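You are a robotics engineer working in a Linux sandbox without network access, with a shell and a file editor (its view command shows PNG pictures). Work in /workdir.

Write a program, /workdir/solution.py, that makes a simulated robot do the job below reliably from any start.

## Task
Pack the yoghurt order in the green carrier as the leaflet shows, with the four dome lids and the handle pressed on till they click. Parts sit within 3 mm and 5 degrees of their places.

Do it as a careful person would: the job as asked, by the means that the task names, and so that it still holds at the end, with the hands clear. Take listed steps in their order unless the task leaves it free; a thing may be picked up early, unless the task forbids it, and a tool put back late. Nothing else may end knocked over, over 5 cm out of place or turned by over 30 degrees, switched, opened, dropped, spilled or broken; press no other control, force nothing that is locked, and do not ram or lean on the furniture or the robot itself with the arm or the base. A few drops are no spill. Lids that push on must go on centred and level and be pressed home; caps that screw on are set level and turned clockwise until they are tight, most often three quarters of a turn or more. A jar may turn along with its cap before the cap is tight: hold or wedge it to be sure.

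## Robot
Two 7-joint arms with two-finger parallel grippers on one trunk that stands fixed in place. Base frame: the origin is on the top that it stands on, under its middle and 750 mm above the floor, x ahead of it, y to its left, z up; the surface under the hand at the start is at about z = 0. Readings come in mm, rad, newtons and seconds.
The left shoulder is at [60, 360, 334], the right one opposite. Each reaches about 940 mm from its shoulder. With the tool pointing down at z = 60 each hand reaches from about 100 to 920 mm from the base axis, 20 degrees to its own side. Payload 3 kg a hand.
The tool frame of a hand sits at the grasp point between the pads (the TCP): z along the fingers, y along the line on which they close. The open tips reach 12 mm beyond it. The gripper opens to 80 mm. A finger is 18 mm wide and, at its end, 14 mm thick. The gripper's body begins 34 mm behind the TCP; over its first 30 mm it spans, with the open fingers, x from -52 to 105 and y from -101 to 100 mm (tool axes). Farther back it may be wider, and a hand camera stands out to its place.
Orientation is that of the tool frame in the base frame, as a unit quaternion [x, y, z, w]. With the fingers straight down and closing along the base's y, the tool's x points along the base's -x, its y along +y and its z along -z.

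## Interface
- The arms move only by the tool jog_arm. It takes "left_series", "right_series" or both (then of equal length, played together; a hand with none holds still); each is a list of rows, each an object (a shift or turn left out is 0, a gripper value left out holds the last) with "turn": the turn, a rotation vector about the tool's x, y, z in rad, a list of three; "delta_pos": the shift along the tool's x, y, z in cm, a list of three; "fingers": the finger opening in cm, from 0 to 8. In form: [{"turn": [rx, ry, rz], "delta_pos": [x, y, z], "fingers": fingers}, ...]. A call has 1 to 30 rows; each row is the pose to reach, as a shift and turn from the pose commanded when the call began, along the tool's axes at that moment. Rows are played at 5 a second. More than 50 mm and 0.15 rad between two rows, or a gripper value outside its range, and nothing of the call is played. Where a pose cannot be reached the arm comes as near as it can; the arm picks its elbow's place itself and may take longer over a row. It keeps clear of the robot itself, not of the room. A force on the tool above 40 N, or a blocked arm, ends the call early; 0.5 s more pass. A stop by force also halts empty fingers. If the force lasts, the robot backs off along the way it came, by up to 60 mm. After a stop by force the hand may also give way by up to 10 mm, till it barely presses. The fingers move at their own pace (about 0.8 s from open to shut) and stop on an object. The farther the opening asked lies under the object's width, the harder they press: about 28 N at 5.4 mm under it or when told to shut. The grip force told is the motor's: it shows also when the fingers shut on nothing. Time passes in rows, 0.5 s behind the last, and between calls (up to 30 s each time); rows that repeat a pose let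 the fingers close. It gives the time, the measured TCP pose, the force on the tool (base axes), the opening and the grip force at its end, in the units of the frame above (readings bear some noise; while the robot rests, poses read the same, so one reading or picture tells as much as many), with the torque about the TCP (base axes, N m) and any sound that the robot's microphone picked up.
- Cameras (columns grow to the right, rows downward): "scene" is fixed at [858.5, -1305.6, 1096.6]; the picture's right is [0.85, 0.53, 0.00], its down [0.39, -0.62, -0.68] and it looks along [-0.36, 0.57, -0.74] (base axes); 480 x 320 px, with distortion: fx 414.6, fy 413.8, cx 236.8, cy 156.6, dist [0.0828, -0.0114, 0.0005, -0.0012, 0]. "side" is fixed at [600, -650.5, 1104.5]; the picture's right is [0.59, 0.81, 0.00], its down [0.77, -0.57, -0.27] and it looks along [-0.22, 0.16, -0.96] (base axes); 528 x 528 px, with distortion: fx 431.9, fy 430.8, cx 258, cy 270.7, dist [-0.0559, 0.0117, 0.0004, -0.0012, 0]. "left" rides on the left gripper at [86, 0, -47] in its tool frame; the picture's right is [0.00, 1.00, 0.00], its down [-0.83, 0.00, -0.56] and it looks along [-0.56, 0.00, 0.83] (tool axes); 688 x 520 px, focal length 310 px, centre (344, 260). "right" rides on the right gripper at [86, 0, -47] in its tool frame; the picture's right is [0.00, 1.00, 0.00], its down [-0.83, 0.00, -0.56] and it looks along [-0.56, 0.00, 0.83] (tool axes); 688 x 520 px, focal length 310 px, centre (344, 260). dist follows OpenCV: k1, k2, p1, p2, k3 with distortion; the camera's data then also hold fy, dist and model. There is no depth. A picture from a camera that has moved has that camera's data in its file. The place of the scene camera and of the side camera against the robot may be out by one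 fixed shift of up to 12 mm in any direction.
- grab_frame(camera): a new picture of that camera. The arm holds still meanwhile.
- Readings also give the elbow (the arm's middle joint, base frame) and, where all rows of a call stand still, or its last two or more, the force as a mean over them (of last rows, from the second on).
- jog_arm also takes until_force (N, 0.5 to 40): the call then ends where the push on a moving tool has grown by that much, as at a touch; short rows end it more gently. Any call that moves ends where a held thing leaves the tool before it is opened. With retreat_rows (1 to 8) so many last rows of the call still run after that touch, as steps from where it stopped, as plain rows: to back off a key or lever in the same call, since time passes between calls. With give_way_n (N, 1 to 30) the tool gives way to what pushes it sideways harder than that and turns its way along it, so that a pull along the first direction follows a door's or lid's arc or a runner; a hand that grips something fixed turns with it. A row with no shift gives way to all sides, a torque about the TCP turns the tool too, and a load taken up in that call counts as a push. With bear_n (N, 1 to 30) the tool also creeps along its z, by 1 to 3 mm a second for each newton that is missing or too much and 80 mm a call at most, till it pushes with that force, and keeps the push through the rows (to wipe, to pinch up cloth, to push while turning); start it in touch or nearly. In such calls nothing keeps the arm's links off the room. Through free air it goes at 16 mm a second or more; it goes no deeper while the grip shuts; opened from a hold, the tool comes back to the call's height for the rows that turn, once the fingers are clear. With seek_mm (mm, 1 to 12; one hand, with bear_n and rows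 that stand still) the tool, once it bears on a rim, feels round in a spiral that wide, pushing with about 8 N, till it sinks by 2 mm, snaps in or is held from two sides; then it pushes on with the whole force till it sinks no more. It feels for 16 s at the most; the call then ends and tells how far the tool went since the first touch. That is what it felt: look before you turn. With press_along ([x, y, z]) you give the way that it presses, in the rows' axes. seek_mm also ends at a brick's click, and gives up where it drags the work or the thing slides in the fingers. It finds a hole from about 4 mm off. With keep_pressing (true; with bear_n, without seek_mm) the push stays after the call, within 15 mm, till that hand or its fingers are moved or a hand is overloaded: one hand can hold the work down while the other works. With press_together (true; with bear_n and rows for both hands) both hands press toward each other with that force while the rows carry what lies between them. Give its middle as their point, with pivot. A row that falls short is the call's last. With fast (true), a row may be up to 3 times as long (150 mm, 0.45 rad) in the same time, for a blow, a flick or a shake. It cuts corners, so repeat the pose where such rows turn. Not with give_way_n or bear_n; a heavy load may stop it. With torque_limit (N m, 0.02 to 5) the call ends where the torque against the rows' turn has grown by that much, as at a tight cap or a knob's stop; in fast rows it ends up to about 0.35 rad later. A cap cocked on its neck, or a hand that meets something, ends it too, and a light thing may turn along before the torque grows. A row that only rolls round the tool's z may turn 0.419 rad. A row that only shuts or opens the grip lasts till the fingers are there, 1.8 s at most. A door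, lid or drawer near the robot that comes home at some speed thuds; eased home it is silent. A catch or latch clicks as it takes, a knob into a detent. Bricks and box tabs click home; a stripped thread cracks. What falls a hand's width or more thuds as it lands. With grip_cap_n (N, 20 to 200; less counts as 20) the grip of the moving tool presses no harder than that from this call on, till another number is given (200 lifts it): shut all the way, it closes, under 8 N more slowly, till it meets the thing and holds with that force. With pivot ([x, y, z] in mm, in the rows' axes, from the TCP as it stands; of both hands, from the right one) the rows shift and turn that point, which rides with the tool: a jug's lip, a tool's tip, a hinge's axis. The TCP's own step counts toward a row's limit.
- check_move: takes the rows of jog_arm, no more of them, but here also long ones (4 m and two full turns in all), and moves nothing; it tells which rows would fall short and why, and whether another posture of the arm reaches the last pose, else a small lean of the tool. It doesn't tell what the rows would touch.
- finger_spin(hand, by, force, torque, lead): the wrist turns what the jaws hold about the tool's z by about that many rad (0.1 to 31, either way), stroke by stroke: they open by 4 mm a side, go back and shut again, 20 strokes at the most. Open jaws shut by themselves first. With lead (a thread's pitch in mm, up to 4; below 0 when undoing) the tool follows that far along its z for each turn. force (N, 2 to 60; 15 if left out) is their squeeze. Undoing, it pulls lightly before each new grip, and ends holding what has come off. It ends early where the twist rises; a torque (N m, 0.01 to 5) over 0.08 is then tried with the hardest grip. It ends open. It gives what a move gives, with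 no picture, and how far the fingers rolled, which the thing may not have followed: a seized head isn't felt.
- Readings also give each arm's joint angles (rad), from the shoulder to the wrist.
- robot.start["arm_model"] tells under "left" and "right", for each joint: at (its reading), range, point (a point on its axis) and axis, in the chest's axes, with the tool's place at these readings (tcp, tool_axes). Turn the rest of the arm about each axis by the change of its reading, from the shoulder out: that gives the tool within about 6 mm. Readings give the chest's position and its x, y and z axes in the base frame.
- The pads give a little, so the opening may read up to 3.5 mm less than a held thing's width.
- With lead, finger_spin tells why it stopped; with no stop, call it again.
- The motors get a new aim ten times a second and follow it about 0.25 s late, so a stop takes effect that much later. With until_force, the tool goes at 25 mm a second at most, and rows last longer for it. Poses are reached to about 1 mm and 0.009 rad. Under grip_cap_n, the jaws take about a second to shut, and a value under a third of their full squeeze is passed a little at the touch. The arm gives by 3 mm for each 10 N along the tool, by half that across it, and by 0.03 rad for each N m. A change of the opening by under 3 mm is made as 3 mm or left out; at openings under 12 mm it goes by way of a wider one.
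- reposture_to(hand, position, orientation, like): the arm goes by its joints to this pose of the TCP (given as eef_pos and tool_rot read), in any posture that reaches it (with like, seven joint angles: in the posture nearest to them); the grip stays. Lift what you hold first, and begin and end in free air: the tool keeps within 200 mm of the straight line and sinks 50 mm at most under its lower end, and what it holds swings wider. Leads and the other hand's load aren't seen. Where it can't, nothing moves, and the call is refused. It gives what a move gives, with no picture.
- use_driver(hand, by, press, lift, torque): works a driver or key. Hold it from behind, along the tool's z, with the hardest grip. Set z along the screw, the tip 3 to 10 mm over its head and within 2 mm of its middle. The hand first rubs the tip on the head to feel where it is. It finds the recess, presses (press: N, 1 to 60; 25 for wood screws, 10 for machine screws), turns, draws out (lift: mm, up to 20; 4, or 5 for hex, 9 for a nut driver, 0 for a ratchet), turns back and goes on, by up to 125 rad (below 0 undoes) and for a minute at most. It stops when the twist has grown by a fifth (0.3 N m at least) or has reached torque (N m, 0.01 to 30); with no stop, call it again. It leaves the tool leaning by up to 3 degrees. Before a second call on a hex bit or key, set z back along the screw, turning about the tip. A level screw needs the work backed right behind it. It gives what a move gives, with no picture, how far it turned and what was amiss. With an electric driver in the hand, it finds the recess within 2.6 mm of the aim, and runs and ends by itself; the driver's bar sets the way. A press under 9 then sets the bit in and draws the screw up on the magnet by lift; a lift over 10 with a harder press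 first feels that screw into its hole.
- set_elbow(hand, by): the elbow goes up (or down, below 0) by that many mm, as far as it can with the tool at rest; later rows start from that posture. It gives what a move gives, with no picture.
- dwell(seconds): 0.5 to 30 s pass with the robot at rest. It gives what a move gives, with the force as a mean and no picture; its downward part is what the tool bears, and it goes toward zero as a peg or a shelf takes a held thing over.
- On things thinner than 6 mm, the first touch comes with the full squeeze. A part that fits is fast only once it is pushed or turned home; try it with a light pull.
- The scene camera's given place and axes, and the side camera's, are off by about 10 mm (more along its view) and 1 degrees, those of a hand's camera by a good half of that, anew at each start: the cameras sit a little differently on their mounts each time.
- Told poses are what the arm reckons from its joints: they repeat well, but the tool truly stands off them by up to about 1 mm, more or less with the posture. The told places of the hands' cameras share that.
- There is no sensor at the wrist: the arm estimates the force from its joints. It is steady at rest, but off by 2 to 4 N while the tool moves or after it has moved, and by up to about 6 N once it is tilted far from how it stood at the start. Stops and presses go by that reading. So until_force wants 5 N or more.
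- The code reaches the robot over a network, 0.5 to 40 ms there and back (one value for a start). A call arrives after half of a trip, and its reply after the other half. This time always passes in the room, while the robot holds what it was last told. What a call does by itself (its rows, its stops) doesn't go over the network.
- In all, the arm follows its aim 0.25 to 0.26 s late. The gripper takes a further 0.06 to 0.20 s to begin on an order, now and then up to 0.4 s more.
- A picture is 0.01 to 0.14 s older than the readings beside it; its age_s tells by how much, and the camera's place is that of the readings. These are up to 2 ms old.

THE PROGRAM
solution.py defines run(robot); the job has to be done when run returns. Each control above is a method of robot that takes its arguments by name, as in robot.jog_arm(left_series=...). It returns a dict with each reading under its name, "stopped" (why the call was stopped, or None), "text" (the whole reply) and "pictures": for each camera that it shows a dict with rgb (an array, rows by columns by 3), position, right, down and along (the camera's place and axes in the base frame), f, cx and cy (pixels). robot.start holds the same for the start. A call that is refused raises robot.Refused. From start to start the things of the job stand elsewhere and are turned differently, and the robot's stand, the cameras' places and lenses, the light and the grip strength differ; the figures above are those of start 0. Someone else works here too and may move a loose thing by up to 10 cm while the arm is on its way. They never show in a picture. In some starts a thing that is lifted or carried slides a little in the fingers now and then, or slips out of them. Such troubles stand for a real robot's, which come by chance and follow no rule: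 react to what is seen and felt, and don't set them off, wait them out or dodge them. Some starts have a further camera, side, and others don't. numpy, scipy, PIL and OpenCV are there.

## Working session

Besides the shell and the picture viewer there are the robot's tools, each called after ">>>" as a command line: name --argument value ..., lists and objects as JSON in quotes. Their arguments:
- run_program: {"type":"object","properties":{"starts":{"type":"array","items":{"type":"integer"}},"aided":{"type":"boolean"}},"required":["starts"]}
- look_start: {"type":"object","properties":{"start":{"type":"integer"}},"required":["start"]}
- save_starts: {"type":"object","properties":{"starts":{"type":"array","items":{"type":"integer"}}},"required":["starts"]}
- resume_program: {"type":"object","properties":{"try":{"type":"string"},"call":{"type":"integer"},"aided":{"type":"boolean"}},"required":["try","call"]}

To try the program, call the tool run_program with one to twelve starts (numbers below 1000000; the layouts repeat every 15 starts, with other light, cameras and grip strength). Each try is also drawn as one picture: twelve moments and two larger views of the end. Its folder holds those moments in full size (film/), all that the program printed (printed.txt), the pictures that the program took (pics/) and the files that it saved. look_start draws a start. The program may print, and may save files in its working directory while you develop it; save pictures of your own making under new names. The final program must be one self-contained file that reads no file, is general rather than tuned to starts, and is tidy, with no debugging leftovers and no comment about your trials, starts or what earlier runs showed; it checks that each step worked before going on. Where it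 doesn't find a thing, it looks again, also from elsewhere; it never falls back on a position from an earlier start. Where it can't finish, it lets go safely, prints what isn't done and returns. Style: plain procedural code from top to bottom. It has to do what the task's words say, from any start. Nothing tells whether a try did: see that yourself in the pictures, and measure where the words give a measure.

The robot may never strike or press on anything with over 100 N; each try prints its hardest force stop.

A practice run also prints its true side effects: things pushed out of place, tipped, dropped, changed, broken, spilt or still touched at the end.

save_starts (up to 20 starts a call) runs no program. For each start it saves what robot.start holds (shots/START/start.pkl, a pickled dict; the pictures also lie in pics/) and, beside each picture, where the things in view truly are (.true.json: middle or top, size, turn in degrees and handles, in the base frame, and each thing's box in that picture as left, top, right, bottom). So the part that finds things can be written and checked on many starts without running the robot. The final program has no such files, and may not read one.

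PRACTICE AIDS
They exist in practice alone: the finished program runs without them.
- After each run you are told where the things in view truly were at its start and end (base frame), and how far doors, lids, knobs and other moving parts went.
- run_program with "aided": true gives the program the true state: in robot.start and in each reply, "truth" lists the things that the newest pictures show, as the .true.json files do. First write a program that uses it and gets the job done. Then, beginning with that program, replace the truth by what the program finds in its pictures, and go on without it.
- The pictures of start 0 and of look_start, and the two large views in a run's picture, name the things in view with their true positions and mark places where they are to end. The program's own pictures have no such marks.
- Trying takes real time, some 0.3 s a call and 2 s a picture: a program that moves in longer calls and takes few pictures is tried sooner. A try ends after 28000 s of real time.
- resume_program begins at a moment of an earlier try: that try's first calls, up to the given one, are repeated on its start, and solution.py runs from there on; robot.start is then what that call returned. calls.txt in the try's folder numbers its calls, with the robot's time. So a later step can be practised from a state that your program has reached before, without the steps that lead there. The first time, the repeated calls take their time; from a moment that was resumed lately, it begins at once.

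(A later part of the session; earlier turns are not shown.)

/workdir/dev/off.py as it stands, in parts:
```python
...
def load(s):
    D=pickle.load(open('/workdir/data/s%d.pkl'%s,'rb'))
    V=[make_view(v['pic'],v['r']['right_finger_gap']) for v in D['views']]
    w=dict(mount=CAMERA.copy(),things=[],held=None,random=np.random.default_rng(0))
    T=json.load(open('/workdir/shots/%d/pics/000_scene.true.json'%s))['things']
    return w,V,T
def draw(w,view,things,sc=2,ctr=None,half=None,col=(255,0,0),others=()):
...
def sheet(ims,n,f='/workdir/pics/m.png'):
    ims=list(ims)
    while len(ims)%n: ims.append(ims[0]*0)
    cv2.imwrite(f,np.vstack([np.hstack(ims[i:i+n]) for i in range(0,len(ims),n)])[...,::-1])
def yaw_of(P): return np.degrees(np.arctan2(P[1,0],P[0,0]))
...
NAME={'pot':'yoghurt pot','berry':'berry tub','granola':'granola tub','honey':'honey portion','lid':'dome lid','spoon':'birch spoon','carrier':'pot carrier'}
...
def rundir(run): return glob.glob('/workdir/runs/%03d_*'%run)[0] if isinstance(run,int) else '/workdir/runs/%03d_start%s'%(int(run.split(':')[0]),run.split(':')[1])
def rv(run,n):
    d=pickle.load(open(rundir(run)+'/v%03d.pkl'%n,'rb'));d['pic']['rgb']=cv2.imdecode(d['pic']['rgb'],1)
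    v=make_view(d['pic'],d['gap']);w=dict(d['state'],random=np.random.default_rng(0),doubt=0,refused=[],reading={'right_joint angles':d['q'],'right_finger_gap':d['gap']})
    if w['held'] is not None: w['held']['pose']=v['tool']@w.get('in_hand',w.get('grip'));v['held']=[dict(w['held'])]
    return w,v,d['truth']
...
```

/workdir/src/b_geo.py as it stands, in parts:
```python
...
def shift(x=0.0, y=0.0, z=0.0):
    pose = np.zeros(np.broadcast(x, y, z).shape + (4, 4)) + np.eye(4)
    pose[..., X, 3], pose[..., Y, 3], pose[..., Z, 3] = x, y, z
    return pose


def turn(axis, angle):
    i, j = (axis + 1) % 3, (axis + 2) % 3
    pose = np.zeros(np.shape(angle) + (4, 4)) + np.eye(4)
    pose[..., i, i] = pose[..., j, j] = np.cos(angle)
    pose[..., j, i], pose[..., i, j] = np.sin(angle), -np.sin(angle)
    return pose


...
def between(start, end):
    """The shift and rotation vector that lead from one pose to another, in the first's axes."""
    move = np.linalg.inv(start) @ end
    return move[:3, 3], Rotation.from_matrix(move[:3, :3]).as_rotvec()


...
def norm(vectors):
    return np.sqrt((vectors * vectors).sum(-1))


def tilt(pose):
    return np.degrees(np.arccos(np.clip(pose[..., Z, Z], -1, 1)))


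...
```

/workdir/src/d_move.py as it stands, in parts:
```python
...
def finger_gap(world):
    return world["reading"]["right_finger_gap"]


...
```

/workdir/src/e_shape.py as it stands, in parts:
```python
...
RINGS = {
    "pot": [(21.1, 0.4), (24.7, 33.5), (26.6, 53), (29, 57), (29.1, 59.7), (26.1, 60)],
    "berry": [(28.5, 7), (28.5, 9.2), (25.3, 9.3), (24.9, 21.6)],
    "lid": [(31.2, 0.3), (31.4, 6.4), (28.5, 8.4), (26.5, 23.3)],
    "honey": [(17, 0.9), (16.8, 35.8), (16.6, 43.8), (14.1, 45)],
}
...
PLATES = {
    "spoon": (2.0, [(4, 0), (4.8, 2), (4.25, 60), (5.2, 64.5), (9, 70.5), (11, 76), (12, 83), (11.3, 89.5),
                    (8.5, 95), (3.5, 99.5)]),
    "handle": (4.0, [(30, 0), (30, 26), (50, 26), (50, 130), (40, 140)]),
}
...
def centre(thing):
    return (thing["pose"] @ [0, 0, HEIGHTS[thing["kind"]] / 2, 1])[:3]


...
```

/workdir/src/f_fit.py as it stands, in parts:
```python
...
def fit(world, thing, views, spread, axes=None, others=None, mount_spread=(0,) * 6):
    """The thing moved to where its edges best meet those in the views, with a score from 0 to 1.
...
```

```bash
cd /workdir && cat dev/wrap.py dev/off.py dev/p.py dev/t28.py dev/rv.py dev/dg.py dev/lg.sh dev/build.sh
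```

```text
# ======== dev wrapper
import pickle as _pk, time as _tm, traceback as _tb
_G = dict(world=None, n=0, f=None, minx=999, t0=_tm.time(), truth=[])
_NAME={'pot':'yoghurt pot','berry':'berry tub','granola':'granola tub','honey':'honey portion','lid':'dome lid','spoon':'birch spoon','carrier':'pot carrier'}
np.set_printoptions(precision=1, suppress=True, linewidth=200)
def _fmt(a):
    if isinstance(a,(float,np.floating)): return '%.2f'%a
    return str(a).replace("np.float64","")
def trace(*a):
    w=_G['world']
    _G['f'].write('%6.1f c%d '%(w['reading']['t'] if w else 0,_G.get('calls',0))+' '.join(map(_fmt,a))+'\n');_G['f'].flush()
def turned(a,b,part):
    c=np.r_[0,0,HEIGHTS[part['kind']]/2,1]
    return (a@c-b@c)[:3],np.degrees(Rotation.from_matrix(a[:3,:3]@b[:3,:3].T).as_rotvec())
def truth(world,t):
    T=[a for a in _G['truth'] or [] if a['name']==_NAME.get(t['kind'])]
    if not T: return ''
    a=min(T,key=lambda a:norm(centre(t)-a['centre']));d=centre(t)-a['centre']
    return 'err %s tilt %s'%(d,a.get('tilt')) if norm(d)<25 else ''
_note=note
def note(world,reply):
    _G['world']=world;_G['calls']=_G.get('calls',0)+1
    want=world['aim'];ok=_note(world,reply)
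    _G['minx']=min(_G['minx'],reply['right_elbow'][0])
    if 'left the tool' in str(reply['stopped']) or 'thud' in str(reply.get('heard')): trace('SLIP',world['held'] and world['held']['kind'],tool_pose(world)[:3,3],finger_gap(world))
    if not ok or reply.get('heard'): trace('   !',reply['stopped'] and reply['stopped'].replace('(right hand): the force on the tool changed by as much as was asked','FORCE').split('; the comm')[0][:90],reply.get('heard'),between(want,tool_pose(world))[0],np.array(reply['right_joint angles']) if not reply['stopped'] else '')
    return ok
def grab(world):
    r=world['robot'].grab_frame(camera='right');_G['truth']=r.get('truth');_G['calls']=_G.get('calls',0)+1
    p=r['pictures']['right'];n=_G['n'];_G['n']+=1
    _pk.dump(dict(pic=dict(p,rgb=cv2.imencode('.png',p['rgb'])[1]),gap=finger_gap(world),truth=r.get('truth'),state={k:v for k,v in world.items() if k not in ('robot','reading','cloud','tree','random')},q=world['reading']['right_joint angles'],call=_G['calls']),open('v%03d.pkl'%n,'wb'))
    trace('   view',n)
    return p
_find_way=find_way
def find_way(world,goal,straight):
    way=_find_way(world,goal,straight)
    if way is None: trace('   NO WAY',np.array(world['reading']['right_joint angles']),goal)
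    return way
_run=run
def run(robot):
    _G['f']=open('log.txt','w')
    try: _run(robot)
    except Exception:
        print(_tb.format_exc()[-900:]);trace(_tb.format_exc())
    print('t %.0f real %.0f views %d elbow %.0f'%(_G['world']['reading']['t'],_tm.time()-_G['t0'],_G['n'],_G['minx']))
import pickle,time,sys,json,glob
for f in sorted(glob.glob('/workdir/src/[a-y]_*.py')): exec(compile(open(f).read(),f,'exec'))
np.set_printoptions(precision=2,suppress=True,linewidth=200)
cv2.setNumThreads(1)
def load(s):
    D=pickle.load(open('/workdir/data/s%d.pkl'%s,'rb'))
    V=[make_view(v['pic'],v['r']['right_finger_gap']) for v in D['views']]
    w=dict(mount=CAMERA.copy(),things=[],held=None,random=np.random.default_rng(0))
    T=json.load(open('/workdir/shots/%d/pics/000_scene.true.json'%s))['things']
    return w,V,T
def draw(w,view,things,sc=2,ctr=None,half=None,col=(255,0,0),others=()):
    rgb=(255*(view['rgb']/255.)**0.75).astype('uint8')
    if ctr is None: M=np.array([[sc,0,0],[0,sc,0.]]);size=(int(688*sc),int(520*sc))
    else:
        u=project(w,view,np.array([ctr],float))[0];M=np.array([[sc,0,half*sc-u[0]*sc],[0,sc,half*sc-u[1]*sc]]);size=(int(2*half*sc),)*2
    im=cv2.warpAffine(rgb,M,size,flags=cv2.INTER_CUBIC)
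    for t in things:
        P=carried(t['pose'],edges(t['kind'],(np.linalg.inv(t['pose'])@camera_pose(w,view))[:3,3])[0])
        P=P[in_sight(w,dict(view,held=[]),P,[o for o in others if o is not t])]
        if len(P)==0: continue
        for u in project(w,view,P):
            u=M@np.r_[u,1]
            if np.abs(u).max()<5000: cv2.circle(im,(int(round(u[0]*16)),int(round(u[1]*16))),12,col,-1,cv2.LINE_AA,4)
    return im
def sheet(ims,n,f='/workdir/pics/m.png'):
    ims=list(ims)
    while len(ims)%n: ims.append(ims[0]*0)
    cv2.imwrite(f,np.vstack([np.hstack(ims[i:i+n]) for i in range(0,len(ims),n)])[...,::-1])
def yaw_of(P): return np.degrees(np.arctan2(P[1,0],P[0,0]))
def pk(f):
    d=pickle.load(open(f,'rb'));return make_view(d['pic'],d['r']['right_finger_gap'])
VERB=False
def trace(*a):
    if VERB: print('   ',*a)
NAME={'pot':'yoghurt pot','berry':'berry tub','granola':'granola tub','honey':'honey portion','lid':'dome lid','spoon':'birch spoon','carrier':'pot carrier'}
def report(w,T):
    out=[]
    for kind in COUNTS:
        txt=kind[:3]+':'
        for t in things_of(w,kind):
            tr=min(T,key=lambda a:norm(centre(t)-a['centre']));d=centre(t)-tr['centre']
            txt+=' %.2f'%t.get('score',0)+('(e%.1f z%.1f t%d/%d)'%(norm(d[:2]),d[2],tilt(t['pose']),tr['tilt']) if norm(d)<12 and tr['name']==NAME.get(kind) else '[%d,%d,%.0f t%d]'%(*centre(t),tilt(t['pose'])))
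        out.append(txt+' MISSING'*missing(w,kind))
    return out
def rundir(run): return glob.glob('/workdir/runs/%03d_*'%run)[0] if isinstance(run,int) else '/workdir/runs/%03d_start%s'%(int(run.split(':')[0]),run.split(':')[1])
def rv(run,n):
    d=pickle.load(open(rundir(run)+'/v%03d.pkl'%n,'rb'));d['pic']['rgb']=cv2.imdecode(d['pic']['rgb'],1)
    v=make_view(d['pic'],d['gap']);w=dict(d['state'],random=np.random.default_rng(0),doubt=0,refused=[],reading={'right_joint angles':d['q'],'right_finger_gap':d['gap']})
    if w['held'] is not None: w['held']['pose']=v['tool']@w.get('in_hand',w.get('grip'));v['held']=[dict(w['held'])]
    return w,v,d['truth']
def turned(*a): return ()
def truth(*a): return ''
def sub(f,a,b):
    s=open('/workdir/src/'+f).read();assert s.count(a)==1,(f,a,s.count(a));open('/workdir/src/'+f,'w').write(s.replace(a,b))
def cut(f,a,z,b):
    s=open('/workdir/src/'+f).read();assert s.count(a)==1,(f,a,s.count(a));i=s.index(a);j=s.index(z,i+1) if z else len(s);open('/workdir/src/'+f,'w').write(s[:i]+b+s[j:])
exec(open('dev/off.py').read())
ims=[]
for a in sys.argv[1:]:
    run,n,k=a.split(',');n=int(n);w,v,_=rv(run,n)
    if k=='h': h=w['held']
    else:
        ray=camera_pose(w,v)@[0,-20,170,1];h=min(things_of(w,k),key=lambda t:norm(centre(t)-ray[:3]))
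    d=norm(centre(h)-camera_pose(w,v)[:3,3]);half=min(125,int(17000/d))
    im=draw(w,v,[h],180/half,centre(h),half);im=cv2.resize(im,(360,360));cv2.putText(im,'%s %d'%(run,n),(4,20),0,.7,(255,255,0),2);ims.append(im)
sheet(ims,4)
exec(open('dev/off.py').read())
# rv.py run cols scale overlay views...
run,cols,sc,ov=sys.argv[1],int(sys.argv[2]),float(sys.argv[3]),int(sys.argv[4]);ims=[]
for n in map(int,sys.argv[5:]):
    w,v,T=rv(run,n);th=[t for t in w['things'] if t['kind']!='leaflet']
    im=draw(w,v,th if ov else [],sc,others=th);cv2.putText(im,str(n),(4,20),0,.7,(255,255,0),2);ims.append(im)
sheet(ims,cols)
import sys,glob,re
import numpy as np
def nums(s): return [float(x) for x in re.findall(r'-?\d+\.\d*',s)]
for d in sorted(glob.glob('/workdir/runs/%03d_*'%int(sys.argv[1]))):
    if len(sys.argv)>2 and d.split('start')[1] not in sys.argv[2:]: continue
    print('==',d.split('/')[-1]);plan=None;last=None;v=0;ref=0;prevp=None
    for l in open(d+'/log.txt'):
        l=re.sub(r'\s+',' ',l).replace('[ ','[').strip();t=l.split(' ')
        if len(t)<3: continue
        k=t[2];show=False
        if k=='view': v=t[3];continue
        if k=='PLAN':
            key=l.split('PLAN')[1].split('[')[0];c=float(l.split('cost ')[1].split()[0])
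            show=key==prevp or c>10 or l.endswith('False');prevp=key;plan=t[3]
        elif k=='stock': show='{}' not in l
        elif k=='see': show=float(t[3])<.3 or np.abs(nums(l.split('[')[1])[:3]).max()>3.5
        elif k=='held': show=float(t[4])<.3 or np.abs(nums(l.split('[')[1])[:3]).max()>3.2 or np.abs(nums(l.split('[')[2])[:3]).max()>4
        elif k=='inserted': show=float(t[3])>(5 if plan in('lid','handle') else 3.2)
        elif k=='confirm': show=float(t[3])<.35 or np.abs(nums(l.split('[')[1])[:3]).max()>2.2
        elif k in('carrier','rack'): show=float(t[3])<.42 or np.abs(nums(l.split('[')[1])[:3]).max()>2.2
        elif k=='!':
            show='snap' not in l and not ('FORCE' in l and last in('carrier','below') )
        elif k=='REFUSED': ref+=1
        elif k in('SLIP','LOST','gone','no','NO','set') or 'Traceback' in l: show=True
        elif k=='bring': show='None' in l
        last=k
        if show: print('  %s v%s %s: %s'%(t[1],v,plan,' '.join(t[2:]).replace('stopped in row','row')[:125]))
    if ref: print('  refusals',ref)
# lg.sh run start [from to] : log without views
sed -n "${3:-1},${4:-\$}p" /workdir/runs/$(printf %03d $1)_start$2/log.txt | awk '/   view /{v=v" "$NF;next}{if(v!=""){n=split(v,a," ");printf "[v%s%s] ",a[1],(n>1?"-"a[n]:"");v=""};print}' | sed 's/ *stopped in row//; s/(right hand): the force on the tool changed by as much as was asked; the commanded pose now *l*/FORCE/; s/np.float64//g; s/  */ /g; s/\[ /[/g' | cut -c1-${W:-170}
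cd /workdir
if [ "$1" = final ]; then cat src/[a-y]_*.py | grep -v '^ *trace(' | python3 dev/join.py > solution.py
else cat src/[a-y]_*.py dev/wrap.py $1 > solution.py; fi
python3 -m py_compile solution.py
```

```bash
cd /workdir && ls runs | tail -12 && cat > dev/t40.py <<'E'
exec(open('dev/off.py').read())
# held views: plain fit vs many starts
import os
for run in sys.argv[1:]:
    for f in sorted(glob.glob(rundir(run)+'/v*.pkl')):
        n=int(f[-7:-4]);d=pickle.load(open(f,'rb'))
        h=d['state'].get('held')
        if h is None or h['kind'] in PLATES: continue
        w,v,T=rv(run,n);part=w['held'];bare=[dict(v,held=[])]
        sq=max(1-finger_gap(w)/{'lid':59,'pot':57.5}.get(part['kind'],1),0)
        shape=np.diag([1+.18*sq,1-sq,1,1]);t0=time.time()
        a=fit(w,dict(part,pose=part['pose']@shape),bare,[2,.4,2,.7,3,.7],v['tool'][:3,:3],[]);t1=time.time()-t0
        R=[fit(w,dict(part,pose=v['tool']@turn(Y,np.radians(r))@w['in_hand']@shape),bare,[4,.6,4,1,6,1],v['tool'][:3,:3],[]) for r in (-24,-16,-8,0,8,16,24)]
        b=max(R,key=lambda t:t['score'])
        def e(t):
            TT=[x for x in T or [] if x['name']==NAME.get(t['kind']) and norm(centre(t)-x['centre'])<25]
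            p=t['pose']@np.linalg.inv(shape)
            return 'tilt %.0f '%tilt(p)+('err %s/%s'%((centre(t)-TT[0]['centre']).round(1),TT[0]['tilt']) if TT else '')
        if b['score']>a['score']+.06 or a['score']<.36: print(run,n,part['kind'],'%.0f'%finger_gap(w),'%.2f %d %s | %.2f %d %s'%(a['score'],a['points'],e(a),b['score'],b['points'],e(b)),'%.2fs'%t1)
E
export OMP_NUM_THREADS=1; (python3 dev/t40.py 11:7 11:10 > /tmp/a.txt &  python3 dev/t40.py 11:2 11:12 > /tmp/b.txt; wait); cat /tmp/a.txt /tmp/b.txt | cut -c1-170 | awk 'NR%2==1' | head -70
```

```text
009_start1
009_start2
009_start5
010_start5
011_start1
011_start10
011_start12
011_start2
011_start3
011_start4
011_start7
011_start9
11:7 19 pot 56 0.49 81 tilt 0 err [-0.7  1.   1.4]/0 | 0.58 73 tilt 0 err [-1.3  2.2  6.9]/0 0.04s
11:7 33 pot 56 0.27 81 tilt 2 err [1.4 0.6 4.7]/8 | 0.54 75 tilt 6 err [-2.6  0.9  6.2]/8 0.03s
11:7 35 pot 55 0.23 80 tilt 2 err [5.1 0.2 1.9]/11 | 0.35 85 tilt 9 err [1.2 0.4 0.7]/11 0.04s
11:7 37 pot 55 0.23 79 tilt 16 err [4.5 1.2 2. ]/25 | 0.36 83 tilt 23 err [0.7 1.2 1.7]/25 0.04s
11:7 39 pot 55 0.27 84 tilt 3 err [ 1.4 -4.5  1.1]/16 | 0.31 79 tilt 13 err [ 0.7 -1.   2.5]/16 0.05s
11:7 41 pot 55 0.27 85 tilt 1 err [4.7 0.5 0.4]/11 | 0.35 82 tilt 9 err [0.7 0.9 2.3]/11 0.03s
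11:7 43 pot 55 0.25 80 tilt 2 err [4.6 0.5 2.2]/11 | 0.37 82 tilt 9 err [0.3 0.7 1.4]/11 0.04s
11:7 45 pot 55 0.21 84 tilt 3 err [-0.6  4.8  1.2]/16 | 0.31 33 tilt 19 err [ 3.9 10.5  1.1]/16 0.04s
11:7 47 pot 55 0.26 84 tilt 2 err [4.  0.7 1.2]/11 | 0.36 85 tilt 9 err [0.2 0.8 1.3]/11 0.04s
11:7 49 pot 55 0.26 84 tilt 2 err [4.1 0.5 0.8]/11 | 0.34 83 tilt 9 err [0.2 0.7 1.8]/11 0.04s
11:7 51 pot 55 0.26 84 tilt 13 err [ 4.   2.4 -0.2]/26 | 0.27 77 tilt 19 err [3.7 2.2 2.7]/26 0.04s
11:7 53 pot 55 0.28 84 tilt 4 err [ 2.8 -3.5  0.2]/17 | 0.29 77 tilt 10 err [ 2.5 -2.6  3.6]/17 0.04s
11:7 60 pot 54 0.40 79 tilt 0 err [-0.4  0.3  1.8]/1 | 0.50 73 tilt 1 err [-3.5  3.3 10. ]/1 0.04s
11:7 62 pot 54 0.43 76 tilt 0 err [-1.8  2.2  5.4]/1 | 0.52 73 tilt 2 err [-4.   3.7 10.5]/1 0.04s
11:7 67 pot 53 0.33 75 tilt 0 err [-2.   1.1  3.6]/1 | 0.45 65 tilt 2 err [-7.2  0.  11.4]/1 0.04s
11:7 72 pot 54 0.37 78 tilt 0 err [-0.2  0.7  2.4]/1 | 0.50 72 tilt 1 err [-1.3  3.9  9.5]/1 0.04s
11:7 74 pot 54 0.37 77 tilt 0 err [-0.8  0.9  3.9]/1 | 0.48 72 tilt 2 err [-3.9  2.2 10.5]/1 0.04s
11:7 86 granola 50 0.31 57 tilt 0 err [ 0.7 -1.2 -1.7]/2 | 0.31 57 tilt 0 err [ 0.6 -1.2 -1.6]/2 0.03s
11:7 96 berry 50 0.31 51 tilt 0 err [ 0.8  0.  -0.1]/0 | 0.32 51 tilt 0 err [1.1 0.1 0. ]/0 0.03s
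11:7 98 berry 50 0.28 54 tilt 0 err [-3.7  0.8 -1.7]/1 | 0.28 55 tilt 1 err [-3.8  0.5 -1.5]/1 0.02s
11:7 112 lid 52 0.35 106 tilt 1 err [-0.7 -0.3 -0. ]/1 | 0.35 107 tilt 1 err [-0.7 -0.3 -0. ]/1 0.04s
11:7 137 lid 51 0.18 112 tilt 8  | 0.19 111 tilt 8  0.04s
11:10 20 pot 56 0.56 96 tilt 0 err [-2.5 -0.4  3.3]/0 | 0.64 86 tilt 0 err [-3.5 -0.1  6.7]/0 0.04s
11:10 26 pot 54 0.43 93 tilt 1 err [-2.9  0.6  5.2]/1 | 0.63 77 tilt 1 err [-5.   1.6 14.4]/1 0.04s
11:10 31 pot 54 0.35 99 tilt 1 err [0.7 1.4 1.4]/3 | 0.42 86 tilt 2 err [0.2 3.  6.6]/3 0.04s
11:10 39 pot 57 0.62 44 tilt 0 err [-0.9 -0.2  0.4]/0 | 0.68 29 tilt 13 err [ 4.8 -2.9  4.1]/0 0.03s
11:10 113 lid 50 0.17 127 tilt 2  | 0.48 137 tilt 22  0.05s
11:2 20 pot 55 0.41 95 tilt 0 err [-0.5 -1.5  2. ]/3 | 0.52 89 tilt 2 err [-2.3  0.5  8.5]/3 0.03s
11:2 33 pot 53 0.33 133 tilt 1 err [-0.7  0.4  1.2]/0 | 0.40 131 tilt 2 err [-3.8  2.8  2.5]/0 0.04s
11:2 38 pot 49 0.21 104 tilt 82 err [-1.5 -2.   3. ]/84 | 0.42 83 tilt 102 err [ -6.2 -11.5  13.1]/84 0.04s
11:2 98 lid 59 0.20 143 tilt 2  | 0.44 141 tilt 13  0.05s
11:2 100 lid 59 0.24 138 tilt 33  | 0.38 144 tilt 38  0.05s
11:2 102 lid 58 0.22 136 tilt 7  | 0.40 142 tilt 12  0.05s
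11:2 104 lid 58 0.23 138 tilt 9  | 0.44 142 tilt 14  0.04s
11:2 106 lid 58 0.13 143 tilt 38  | 0.35 143 tilt 50  0.04s
11:2 108 lid 58 0.16 146 tilt 29  | 0.41 143 tilt 41  0.05s
11:2 110 lid 58 0.17 142 tilt 3  | 0.44 143 tilt 15  0.04s
11:2 112 lid 58 0.23 136 tilt 8  | 0.41 143 tilt 14  0.05s
11:2 114 lid 58 0.18 133 tilt 25  | 0.44 148 tilt 40  0.04s
11:2 116 lid 58 0.16 133 tilt 2  | 0.42 147 tilt 15  0.05s
11:12 21 pot 53 0.38 83 tilt 0 err [-3.5  2.9  7.7]/0 | 0.54 74 tilt 1 err [-4.7  3.8 14.5]/0 0.04s
11:12 26 pot 54 0.39 83 tilt 0 err [-3.9  2.9  6.7]/1 | 0.53 73 tilt 1 err [-5.1  3.7 11.7]/1 0.04s
11:12 31 pot 53 0.22 100 tilt 0 err [ 0.6 -0.1  1.1]/0 | 0.45 74 tilt 4 err [-3.5  7.4 11.8]/0 0.04s
11:12 33 pot 53 0.33 97 tilt 2 err [-4.4 -0.5  2.4]/1 | 0.38 72 tilt 3 err [-7.3 -1.3 10.7]/1 0.04s
11:12 41 pot 57 0.63 29 tilt 2 err [ 1.  -0.1  0.4]/1 | 0.72 29 tilt 8 err [ 3.1 -0.7  1.3]/1 0.02s
11:12 52 granola 50 0.34 73 tilt 0 err [ 0.2  0.2 -0.9]/0 | 0.39 70 tilt 1 err [ 1.2  0.  -0.9]/0 0.03s
11:12 54 granola 50 0.31 73 tilt 0 err [ 0.5 -0.9 -1.3]/1 | 0.31 72 tilt 0 err [ 0.5 -0.8 -1.3]/1 0.03s
11:12 64 granola 50 0.31 71 tilt 2 err [ 0.2  0.7 -0.4]/1 | 0.32 71 tilt 2 err [ 0.2  0.8 -0.4]/1 0.03s
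11:12 69 berry 50 0.31 68 tilt 0 err [-1.   0.5 -0.1]/0 | 0.32 65 tilt 0 err [0.5 0.4 0.9]/0 0.03s
11:12 71 berry 50 0.27 68 tilt 0 err [-0.9  0.6  0.1]/1 | 0.30 68 tilt 1 err [ 0.1 -0.5  0.2]/1 0.03s
11:12 85 lid 52 0.23 129 tilt 0  | 0.23 129 tilt 0  0.06s
11:12 87 lid 58 0.36 126 tilt 0  | 0.36 127 tilt 0  0.04s
11:12 106 lid 50 0.32 131 tilt 1  | 0.32 131 tilt 1  0.04s
```

```bash
cd /workdir && cat > dev/t41.py <<'E'
exec(open('dev/off.py').read())
ims=[]
for a in sys.argv[1:]:
    run,n=a.split(',');n=int(n);w,v,T=rv(run,n);h=w['held']
    tr=min([x for x in T if x['name']==NAME[h['kind']]],key=lambda x:norm(centre(h)-x['centre']))
    print(a,finger_gap(w),tr,centre(h))
    t=dict(h,pose=shift(*(np.array(tr['centre'])-centre(h)))@h['pose'])
    im=draw(w,v,[t],2.6,centre(h),115);ims.append(im)
sheet(ims,2)
E
python3 dev/t41.py 11:12,21 11:10,26 11:7,60 11:2,20
```

```text
11:12,21 53.3 {'name': 'yoghurt pot', 'centre': [327.0, -465.0, 75.0], 'size': [58.0, 58.0, 60.0], 'yaw': -23.0, 'tilt': 0, 'foot_top_z': [45.0, 105.0]} [ 325.75 -464.02   78.35]
11:10,26 53.5 {'name': 'yoghurt pot', 'centre': [344.0, -497.0, 94.0], 'size': [58.0, 58.0, 60.0], 'yaw': 125.0, 'tilt': 1, 'foot_top_z': [64.0, 125.0]} [ 342.78 -497.23   96.7 ]
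11:7,60 54.1 {'name': 'yoghurt pot', 'centre': [442.0, -644.0, 99.0], 'size': [58.0, 58.0, 60.0], 'yaw': -7.0, 'tilt': 1, 'foot_top_z': [68.0, 130.0]} [ 441.29 -643.97   98.16]
11:2,20 55.2 {'name': 'yoghurt pot', 'centre': [305.0, -450.0, 96.0], 'size': [58.0, 58.0, 60.0], 'yaw': 138.0, 'tilt': 3, 'foot_top_z': [64.0, 128.0]} [ 305.24 -451.87   96.94]
```

View /workdir/pics/m.png

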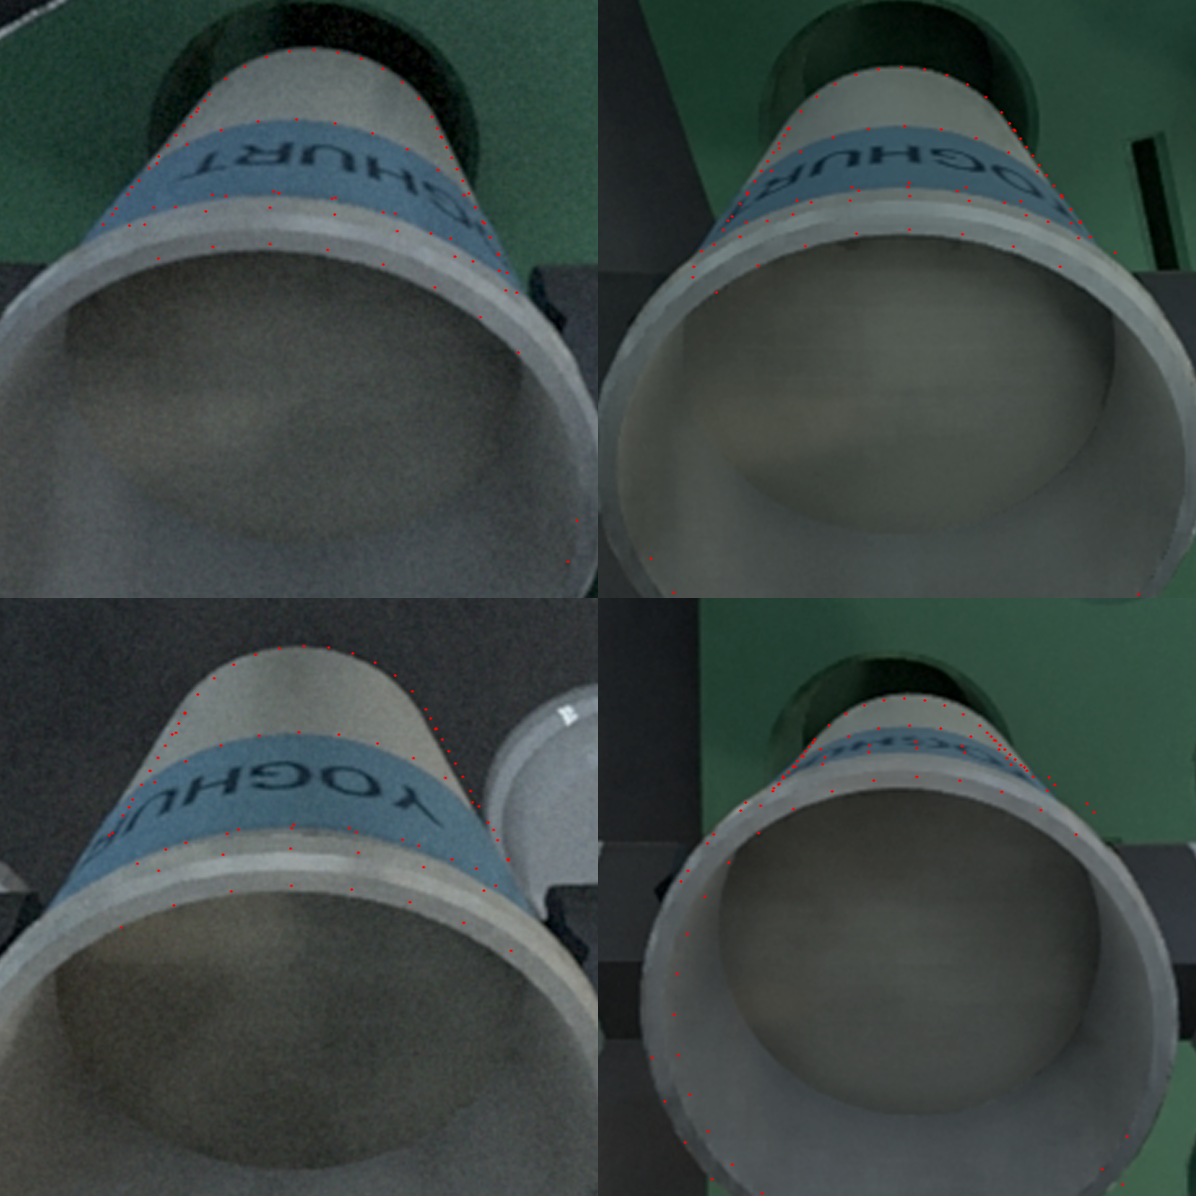

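```bash
cd /workdir && cat > dev/t42.py <<'E'
exec(open('dev/off.py').read())
for run in sys.argv[1:]:
    k=0
    for f in sorted(glob.glob(rundir(run)+'/v*.pkl'))[15:70:3]:
        n=int(f[-7:-4]);d=pickle.load(open(f,'rb'))
        h=d['state'].get('held')
        if h is None or h['kind']!='pot': continue
        w,v,T=rv(run,n);part=w['held'];bare=[dict(v,held=[])]
        TT=[x for x in T or [] if x['name']==NAME.get('pot') and norm(centre(part)-x['centre'])<25]
        if not TT or TT[0]['tilt']>3: continue
        P=shift(*(np.array(TT[0]['centre'])-centre(part)))@part['pose']
        R=[]
        for s in (0,.02,.04,.06,.09):
          for ang in np.radians(np.arange(0,180,22.5)) if s else [0]:
            shape=turn(Z,ang)@np.diag([1+s,1-s,1,1])@turn(Z,-ang)
            t=fit(w,dict(part,pose=P@shape),bare,[1,1,1,1,1,1],v['tool'][:3,:3],[])
            R.append((round(t['score'],2),s,np.degrees(ang),(centre(t)-TT[0]['centre']).round(1).tolist()))
        print(run,n,finger_gap(w),'lean %.0f'%(180-tilt(v['tool'])),'relyaw %.0f'%((TT[0]['yaw']-yaw_of(part['pose']))%180),R[0],max(R))
E
export OMP_NUM_THREADS=1; (python3 dev/t42.py 11:7 11:10 11:1 > /tmp/a.txt &  python3 dev/t42.py 11:2 11:12 11:3 > /tmp/b.txt; wait); cat /tmp/a.txt /tmp/b.txt | sed 's/np.float64//g' | cut -c1-170
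```

```text
11:7 21 56.4 lean 30 relyaw 144 ((0.58), 0, (0.0), [-0.5, 0.1, 0.7]) ((0.65), 0.02, (90.0), [-0.6, 0.1, 0.1])
11:7 27 56.1 lean 31 relyaw 146 ((0.56), 0, (0.0), [-0.2, 0.0, 0.1]) ((0.61), 0.02, (90.0), [-0.3, -0.1, -0.5])
11:7 60 54.1 lean 20 relyaw 45 ((0.62), 0, (0.0), [-1.2, -0.3, 1.2]) ((0.65), 0.02, (112.5), [-1.5, -0.7, 0.5])
11:7 66 53.0 lean 10 relyaw 34 ((0.54), 0, (0.0), [-1.3, -0.5, 0.2]) ((0.54), 0.02, (112.5), [-1.1, -1.1, -0.6])
11:10 21 56.3 lean 20 relyaw 14 ((0.59), 0, (0.0), [-0.4, -0.1, 1.1]) ((0.61), 0.02, (135.0), [-0.9, -0.6, 2.1])
11:10 27 53.5 lean 21 relyaw 150 ((0.57), 0, (0.0), [-0.6, 0.2, 0.4]) ((0.63), 0.02, (90.0), [-0.6, 0.2, -0.2])
11:10 33 54.2 lean 19 relyaw 174 ((0.62), 0, (0.0), [-1.0, -0.0, 1.1]) ((0.64), 0.02, (135.0), [-1.5, -0.6, 2.2])
11:10 39 57.4 lean 42 relyaw 138 ((0.63), 0, (0.0), [-0.6, -0.3, 0.1]) ((0.63), 0.02, (112.5), [-1.1, -0.6, -1.4])
11:1 33 57.2 lean 30 relyaw 130 ((0.52), 0, (0.0), [-0.8, -0.3, 0.4]) ((0.52), 0, (0.0), [-0.8, -0.3, 0.4])
11:1 39 53.3 lean 11 relyaw 142 ((0.5), 0, (0.0), [-0.2, -0.1, 0.7]) ((0.57), 0.02, (90.0), [-0.4, -0.0, 0.8])
11:1 45 53.3 lean 10 relyaw 58 ((0.52), 0, (0.0), [-0.6, -0.1, 0.6]) ((0.59), 0.02, (90.0), [-0.6, -0.3, 0.2])
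11:1 51 56.7 lean 62 relyaw 73 ((0.58), 0, (0.0), [0.2, -0.4, 0.2]) ((0.58), 0.02, (67.5), [-0.6, 0.3, -2.0])
11:2 21 55.2 lean 31 relyaw 158 ((0.58), 0, (0.0), [0.3, -0.3, 0.7]) ((0.6), 0.02, (67.5), [0.4, 0.3, 0.5])
11:2 27 56.6 lean 30 relyaw 39 ((0.57), 0, (0.0), [0.1, -0.2, 1.1]) ((0.57), 0, (0.0), [0.1, -0.2, 1.1])
11:2 33 53.2 lean 10 relyaw 36 ((0.58), 0, (0.0), [-0.2, 0.4, -0.0]) ((0.62), 0.02, (112.5), [-0.5, 0.2, 0.2])
11:2 45 57.4 lean 30 relyaw 156 ((0.4), 0, (0.0), [-0.0, 0.6, 0.3]) ((0.47), 0.02, (112.5), [0.3, 0.3, 0.2])
11:12 21 53.3 lean 19 relyaw 7 ((0.54), 0, (0.0), [-0.7, 0.5, 1.4]) ((0.61), 0.02, (112.5), [-0.9, -0.0, 0.7])
11:12 27 53.8 lean 11 relyaw 156 ((0.55), 0, (0.0), [-1.0, 0.7, 2.0]) ((0.58), 0.02, (112.5), [-0.9, 0.1, 1.0])
11:12 33 52.8 lean 0 relyaw 169 ((0.51), 0, (0.0), [0.3, 0.3, 0.4]) ((0.56), 0.02, (112.5), [0.2, -0.1, 0.5])
11:12 42 56.7 lean 63 relyaw 107 ((0.64), 0, (0.0), [1.2, -0.5, -0.1]) ((0.64), 0, (0.0), [1.2, -0.5, -0.1])
11:3 21 56.7 lean 41 relyaw 37 ((0.46), 0, (0.0), [-1.2, 0.2, -0.7]) ((0.48), 0.02, (157.5), [-1.0, -0.5, -0.6])
11:3 27 55.6 lean 30 relyaw 92 ((0.58), 0, (0.0), [-0.1, 0.4, 0.7]) ((0.64), 0.02, (90.0), [-0.1, 0.6, 0.2])
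11:3 33 53.8 lean 20 relyaw 135 ((0.64), 0, (0.0), [-0.6, 0.3, 1.5]) ((0.67), 0.02, (112.5), [-0.2, -0.1, 0.0])
11:3 39 53.3 lean 11 relyaw 149 ((0.55), 0, (0.0), [-0.9, 0.1, 1.0]) ((0.62), 0.02, (112.5), [-0.8, -0.2, 0.4])
```

```bash
cd /workdir && cat > dev/t43.py <<'E'
exec(open('dev/off.py').read())
# held round parts: compare settings
out=[]
for run in sys.argv[2:]:
    for f in sorted(glob.glob(rundir(run)+'/v*.pkl')):
        n=int(f[-7:-4]);d=pickle.load(open(f,'rb'))
        h=d['state'].get('held')
        if h is None or h['kind'] in PLATES: continue
        w,v,T=rv(run,n);part=w['held'];bare=[dict(v,held=[])]
        TT=[x for x in T or [] if x['name']==NAME.get(part['kind']) and norm(centre(part)-x['centre'])<25]
        sq=max(1-finger_gap(w)/59,0)*(part['kind']=='lid');shape=np.diag([1+.18*sq,1-sq,1,1])
        row=dict(run=run,n=n,kind=part['kind'],T=TT[:1],tool=v['tool'],prior=part['pose'],fits={})
        for name,sp in (('old',[2,.4,2,.7,3,.7]),('new',[2,1,2,1,4,1]),('wide',[3.5,1,3.5,1,5,1])):
            for r in (0,) if name=='old' else (0,10,-10,20,-20):
                t=fit(w,dict(part,pose=v['tool']@turn(Y,np.radians(r))@w['in_hand']@shape),bare,sp,v['tool'][:3,:3],[])
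                row['fits'][name,r]=(t['score'],t['points'],t['pose']@np.linalg.inv(shape))
        out.append(row)
pickle.dump(out,open(sys.argv[1],'wb'))
E
export OMP_NUM_THREADS=1; (python3 dev/t43.py /tmp/h1.pkl 11:7 11:10 11:1 11:4 &  python3 dev/t43.py /tmp/h2.pkl 11:2 11:12 11:3 11:9; wait)
cat > dev/t44.py <<'E'
exec(open('dev/off.py').read())
R=pickle.load(open('/tmp/h1.pkl','rb'))+pickle.load(open('/tmp/h2.pkl','rb'))
def ev(name,pen,multi,show=False):
    for kind in ('pot','berry','granola','lid','honey'):
        E=[];S=[]
        for r in R:
            if r['kind']!=kind: continue
            def worth(f):
                m,s=between(r['prior'],f[2]);return f[0]-pen*(norm(m)+np.degrees(norm(s)))
            f=max([f for (nm,a),f in r['fits'].items() if nm in name and (multi or a==0)],key=worth);S.append(f[0])
            if r['T']:
                d=centre(dict(kind=kind,pose=f[2]))-r['T'][0]['centre'];E.append([norm(d[:2]),abs(d[2]),abs(tilt(f[2])-r['T'][0]['tilt'])])
                if show and (E[-1][0]>2.5 or E[-1][1]>3 or E[-1][2]>3): print('    ',r['run'],r['n'],'%.2f'%f[0],f[1],d,'%.0f'%tilt(f[2]),r['T'][0]['tilt'])
        E=np.array(E);print(name,pen,multi,kind,len(E),'score %.2f'%np.mean(S),'mean',E.mean(0),'p90',np.percentile(E,90,0),'max',E.max(0))
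ev(['old'],0,0);ev(['new'],0,0);ev(['new'],.004,1);ev(['wide'],.004,1);ev(['new','wide'],.004,1,True)
E
python3 dev/t44.py
```

```text
['old'] 0 0 pot 134 score 0.52 mean [1.87 1.85 2.22] p90 [5.16 3.24 9.67] max [ 6.59  4.85 12.76]
['old'] 0 0 berry 48 score 0.41 mean [1.15 1.02 1.77] p90 [1.88 1.77 3.  ] max [3.84 2.93 3.  ]
['old'] 0 0 granola 48 score 0.41 mean [1.   0.96 1.31] p90 [1.72 1.76 2.  ] max [2.3  2.27 3.  ]
['old'] 0 0 lid 24 score 0.37 mean [0.9  0.81 1.35] p90 [1.57 1.59 2.  ] max [3.07 1.7  3.  ]
['old'] 0 0 honey 50 score 0.66 mean [0.86 0.57 0.46] p90 [1.36 1.1  1.47] max [2.91 1.4  3.48]
['new'] 0 0 pot 134 score 0.53 mean [1.86 1.84 2.14] p90 [4.   3.2  9.75] max [ 8.18  4.85 12.86]
['new'] 0 0 berry 48 score 0.42 mean [1.14 1.04 1.92] p90 [2.03 1.81 3.  ] max [2.93 2.92 6.68]
['new'] 0 0 granola 48 score 0.41 mean [1.02 0.97 1.47] p90 [1.82 1.9  2.  ] max [2.43 3.04 7.4 ]
['new'] 0 0 lid 24 score 0.37 mean [0.9  0.82 1.3 ] p90 [1.55 1.59 2.  ] max [3.12 1.72 2.93]
['new'] 0 0 honey 50 score 0.66 mean [0.84 0.56 0.51] p90 [1.25 1.11 1.53] max [2.93 1.54 4.26]
['new'] 0.004 1 pot 134 score 0.59 mean [1.25 2.04 0.96] p90 [2.02 3.26 2.  ] max [3.92 4.9  6.93]
['new'] 0.004 1 berry 48 score 0.42 mean [1.14 1.1  1.95] p90 [2.03 1.88 3.  ] max [3.88 2.36 7.6 ]
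['new'] 0.004 1 granola 48 score 0.42 mean [1.08 0.94 1.79] p90 [1.82 1.89 2.37] max [ 2.43  2.28 11.34]
['new'] 0.004 1 lid 24 score 0.41 mean [0.91 0.83 1.24] p90 [1.54 1.59 2.  ] max [3.14 1.72 2.4 ]
['new'] 0.004 1 honey 50 score 0.66 mean [0.85 0.56 0.5 ] p90 [1.26 1.11 1.37] max [2.91 1.54 4.26]
['wide'] 0.004 1 pot 134 score 0.59 mean [1.28 2.21 0.96] p90 [2.04 3.37 2.  ] max [3.94 5.79 7.12]
['wide'] 0.004 1 berry 48 score 0.42 mean [1.11 1.08 2.11] p90 [2.09 1.82 3.  ] max [ 3.89  2.42 10.59]
['wide'] 0.004 1 granola 48 score 0.42 mean [1.06 0.91 1.73] p90 [1.68 1.69 2.38] max [ 2.55  2.24 11.35]
['wide'] 0.004 1 lid 24 score 0.41 mean [0.94 1.   1.28] p90 [1.56 1.67 2.  ] max [3.43 4.33 2.74]
['wide'] 0.004 1 honey 50 score 0.66 mean [0.85 0.57 0.54] p90 [1.28 1.11 1.55] max [2.93 1.78 4.94]
     11:7 21 0.63 76 [-1.37  0.43  4.06] 0 0
     11:7 22 0.61 76 [-1.67 -0.61  3.99] 0 0
     11:7 23 0.60 74 [-1.94 -0.42  4.61] 0 0
     11:7 24 0.58 75 [-1.66 -0.63  4.9 ] 3 4
     11:7 26 0.59 77 [-0.16  1.99  4.49] 6 5
     11:7 27 0.59 78 [-0.93  0.24  3.19] 1 1
     11:7 28 0.62 78 [-1.59 -0.3   3.2 ] 0 1
     11:7 38 0.58 77 [-0.89 -0.61  3.23] 15 16
     11:7 42 0.58 78 [-1.16  0.57  3.01] 10 11
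     11:7 62 0.67 75 [-1.6   0.99  3.26] 0 1
     11:10 21 0.64 97 [-1.2   0.04  3.43] 0 0
     11:10 26 0.64 91 [-1.37 -0.1   3.13] 0 1
     11:10 33 0.64 92 [-1.88  0.08  3.3 ] 0 1
     11:4 33 0.61 107 [-0.14  0.7   3.36] 0 0
     11:4 44 0.48 42 [ 1.51 -1.24  2.61] 89 82
     11:4 45 0.67 38 [2.33 1.64 0.92] 0 3
     11:2 45 0.47 104 [ 2.68 -0.17  1.61] 0 2
     11:12 19 0.60 85 [-0.44  0.77  3.37] 2 3
     11:12 21 0.63 84 [-1.38  1.03  3.57] 0 0
     11:12 26 0.59 86 [-1.37  1.18  3.14] 0 1
     11:12 31 0.53 84 [-0.62  1.22  3.17] 1 0
     11:12 41 0.68 30 [ 2.49 -0.67 -0.25] 8 1
     11:3 21 0.64 36 [1.37 0.27 0.95] 4 1
     11:3 27 0.60 77 [-0.72  0.78  3.37] 0 0
     11:3 31 0.66 77 [-1.09  0.23  3.89] 0 1
     11:3 37 0.64 80 [-1.74  1.44  3.18] 1 0
     11:9 19 0.63 32 [ 2.84 -1.67  5.79] 6 0
     11:9 20 0.59 31 [3.35 0.13 3.52] 6 0
     11:9 21 0.62 32 [ 3.58 -0.1   5.36] 6 0
     11:9 25 0.58 81 [0.29 1.33 3.46] 0 0
     11:9 26 0.59 81 [0.21 1.1  3.75] 0 0
     11:9 27 0.62 79 [-0.75  1.18  5.44] 1 1
     11:9 31 0.73 81 [0.78 2.06 3.3 ] 3 4
     11:9 33 0.66 81 [-0.44  1.42  3.14] 0 1
     11:9 38 0.46 71 [2.64 2.9  1.19] 0 1
     11:9 44 0.70 81 [0.64 2.6  3.07] 1 0
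['new', 'wide'] 0.004 1 pot 134 score 0.59 mean [1.26 2.17 0.97] p90 [2.03 3.41 2.  ] max [3.92 5.79 7.12]
     11:7 96 0.32 53 [-3.03  0.9  -1.8 ] 2 0
     11:7 98 0.29 54 [-3.87  0.42 -1.53] 1 1
     11:9 51 0.50 55 [0.54 0.7  0.34] 10 3
     11:9 52 0.51 54 [0.65 0.64 2.33] 11 3
['new', 'wide'] 0.004 1 berry 48 score 0.42 mean [1.13 1.09 1.94] p90 [2.05 1.86 3.  ] max [3.89 2.33 7.6 ]
     11:1 63 0.44 93 [-0.44  0.02 -1.54] 13 2
     11:2 62 0.39 83 [2.27 1.16 0.49] 0 0
     11:3 44 0.51 57 [-0.91  0.45  0.31] 10 2
     11:3 45 0.51 57 [-0.43  0.13 -0.1 ] 9 2
['new', 'wide'] 0.004 1 granola 48 score 0.42 mean [1.06 0.91 1.77] p90 [1.68 1.69 2.36] max [ 2.55  2.23 11.35]
     11:10 79 0.49 125 [-2.44 -0.68  1.11] 0 1
     11:9 74 0.44 80 [2.48 2.37 4.33] 11 11
['new', 'wide'] 0.004 1 lid 24 score 0.41 mean [0.94 0.96 1.23] p90 [1.55 1.67 2.  ] max [3.43 4.33 2.25]
     11:12 121 0.63 60 [-0.29  1.01 -1.54] 86 90
     11:9 94 0.71 82 [-0.92  2.49  0.82] 0 0
     11:9 100 0.68 78 [-1.5   2.51  0.16] 0 0
['new', 'wide'] 0.004 1 honey 50 score 0.66 mean [0.85 0.56 0.51] p90 [1.27 1.11 1.55] max [2.93 1.54 4.26]
```

```bash
cd /workdir && cat > dev/t45.py <<'E'
exec(open('dev/off.py').read())
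R=pickle.load(open('/tmp/h1.pkl','rb'))+pickle.load(open('/tmp/h2.pkl','rb'))
for r in R:
    a=r['fits']['old',0];b=max([f for (nm,x),f in r['fits'].items() if nm=='wide'],key=lambda f:f[0])
    if b[0]>a[0]+.05 and abs(tilt(a[2])-tilt(b[2]))>3.5:
        print(r['run'],r['n'],r['kind'],'%.2f %d t%.0f | %.2f %d t%.0f'%(a[0],a[1],tilt(a[2]),b[0],b[1],tilt(b[2])),[x['tilt'] for x in r['T']])
E
python3 dev/t45.py | awk '!($1=="11:7" && $3=="pot") && !($1=="11:2" && $3=="lid" && $2>100)'
cat > dev/t46.py <<'E'
exec(open('dev/off.py').read())
R=pickle.load(open('/tmp/h1.pkl','rb'))+pickle.load(open('/tmp/h2.pkl','rb'))
S=[r for r in R if r['kind']=='pot' and r['T'] and r['T'][0]['tilt']<3 and r['fits']['old',0][1]>60][::3]
D=[]
for r in S:
    w,v,T=rv(r['run'],r['n']);P=r['fits']['new',0][2];P=shift(*(np.array(r['T'][0]['centre'])-centre(dict(kind='pot',pose=P))))@P
    D.append((w,dict(v,held=[]),P,np.array(r['T'][0]['centre'])))
print(len(D))
def ev():
    s=[];e=[]
    for w,v,P,c in D:
        w['random']=np.random.default_rng(0)
        t=fit(w,dict(kind='pot',pose=P),[v],[2,1,2,1,3,1],v['tool'][:3,:3],[]);s.append(t['score']);e.append(v['tool'][:3,:3].T@(centre(t)-c))
    return np.mean(s),np.mean(e,0)
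def val():
    s,e=ev();return s-.02*norm(e),s,e
RINGS['pot']=[list(x) for x in RINGS['pot']]
best=val();print(best)
for step in (.5,.3):
  for i in range(6):
    for j in range(2):
        for d in (step,-step):
            while True:
                RINGS['pot'][i][j]+=d;v=val()
                if v[0]>best[0]+.001: best=v
                else: RINGS['pot'][i][j]-=d;break
  print(np.round(RINGS['pot'],1).tolist(),best)
E
OMP_NUM_THREADS=1 python3 dev/t46.py
```

```text
11:10 38 pot 0.64 44 t0 | 0.69 28 t15 [1]
11:10 112 lid 0.10 127 t10 | 0.26 139 t14 []
11:10 113 lid 0.17 127 t2 | 0.48 137 t22 []
11:10 114 lid 0.17 127 t0 | 0.45 139 t19 []
11:1 56 berry 0.35 93 t0 | 0.42 88 t14 [3]
11:1 63 granola 0.37 91 t0 | 0.44 93 t13 [2]
11:4 44 pot 0.37 38 t84 | 0.48 42 t89 [82]
11:4 59 berry 0.51 84 t0 | 0.58 81 t17 [3]
11:2 97 lid 0.20 144 t2 | 0.44 142 t13 []
11:2 98 lid 0.20 143 t2 | 0.43 141 t13 []
11:2 99 lid 0.22 137 t42 | 0.39 145 t47 []
11:2 100 lid 0.24 138 t33 | 0.38 144 t38 []
11:12 41 pot 0.62 31 t2 | 0.68 30 t8 [1]
11:3 44 granola 0.42 63 t0 | 0.51 58 t10 [2]
11:3 45 granola 0.45 62 t0 | 0.52 57 t10 [2]
11:9 19 pot 0.49 61 t0 | 0.63 32 t6 [0]
11:9 20 pot 0.46 61 t0 | 0.57 33 t6 [0]
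11:9 21 pot 0.46 61 t0 | 0.62 32 t6 [0]
11:9 51 berry 0.41 62 t0 | 0.51 54 t10 [3]
11:9 52 berry 0.40 62 t0 | 0.54 55 t21 [3]
27
(np.float64(0.5343671364748253), np.float64(0.575545871370267), array([ 1.26,  0.04, -1.63]))
[[20.6, 0.4], [24.7, 34.0], [26.6, 53.0], [29.0, 57.0], [29.1, 59.2], [26.1, 60.0]] (np.float64(0.5631376527799743), np.float64(0.5866703001848873), array([ 0.88,  0.04, -0.78]))
[[20.6, 0.7], [24.7, 34.0], [26.6, 53.0], [29.0, 57.0], [28.8, 59.2], [26.1, 60.0]] (np.float64(0.5713580877492357), np.float64(0.5951848064613491), array([ 0.94,  0.04, -0.73]))
```

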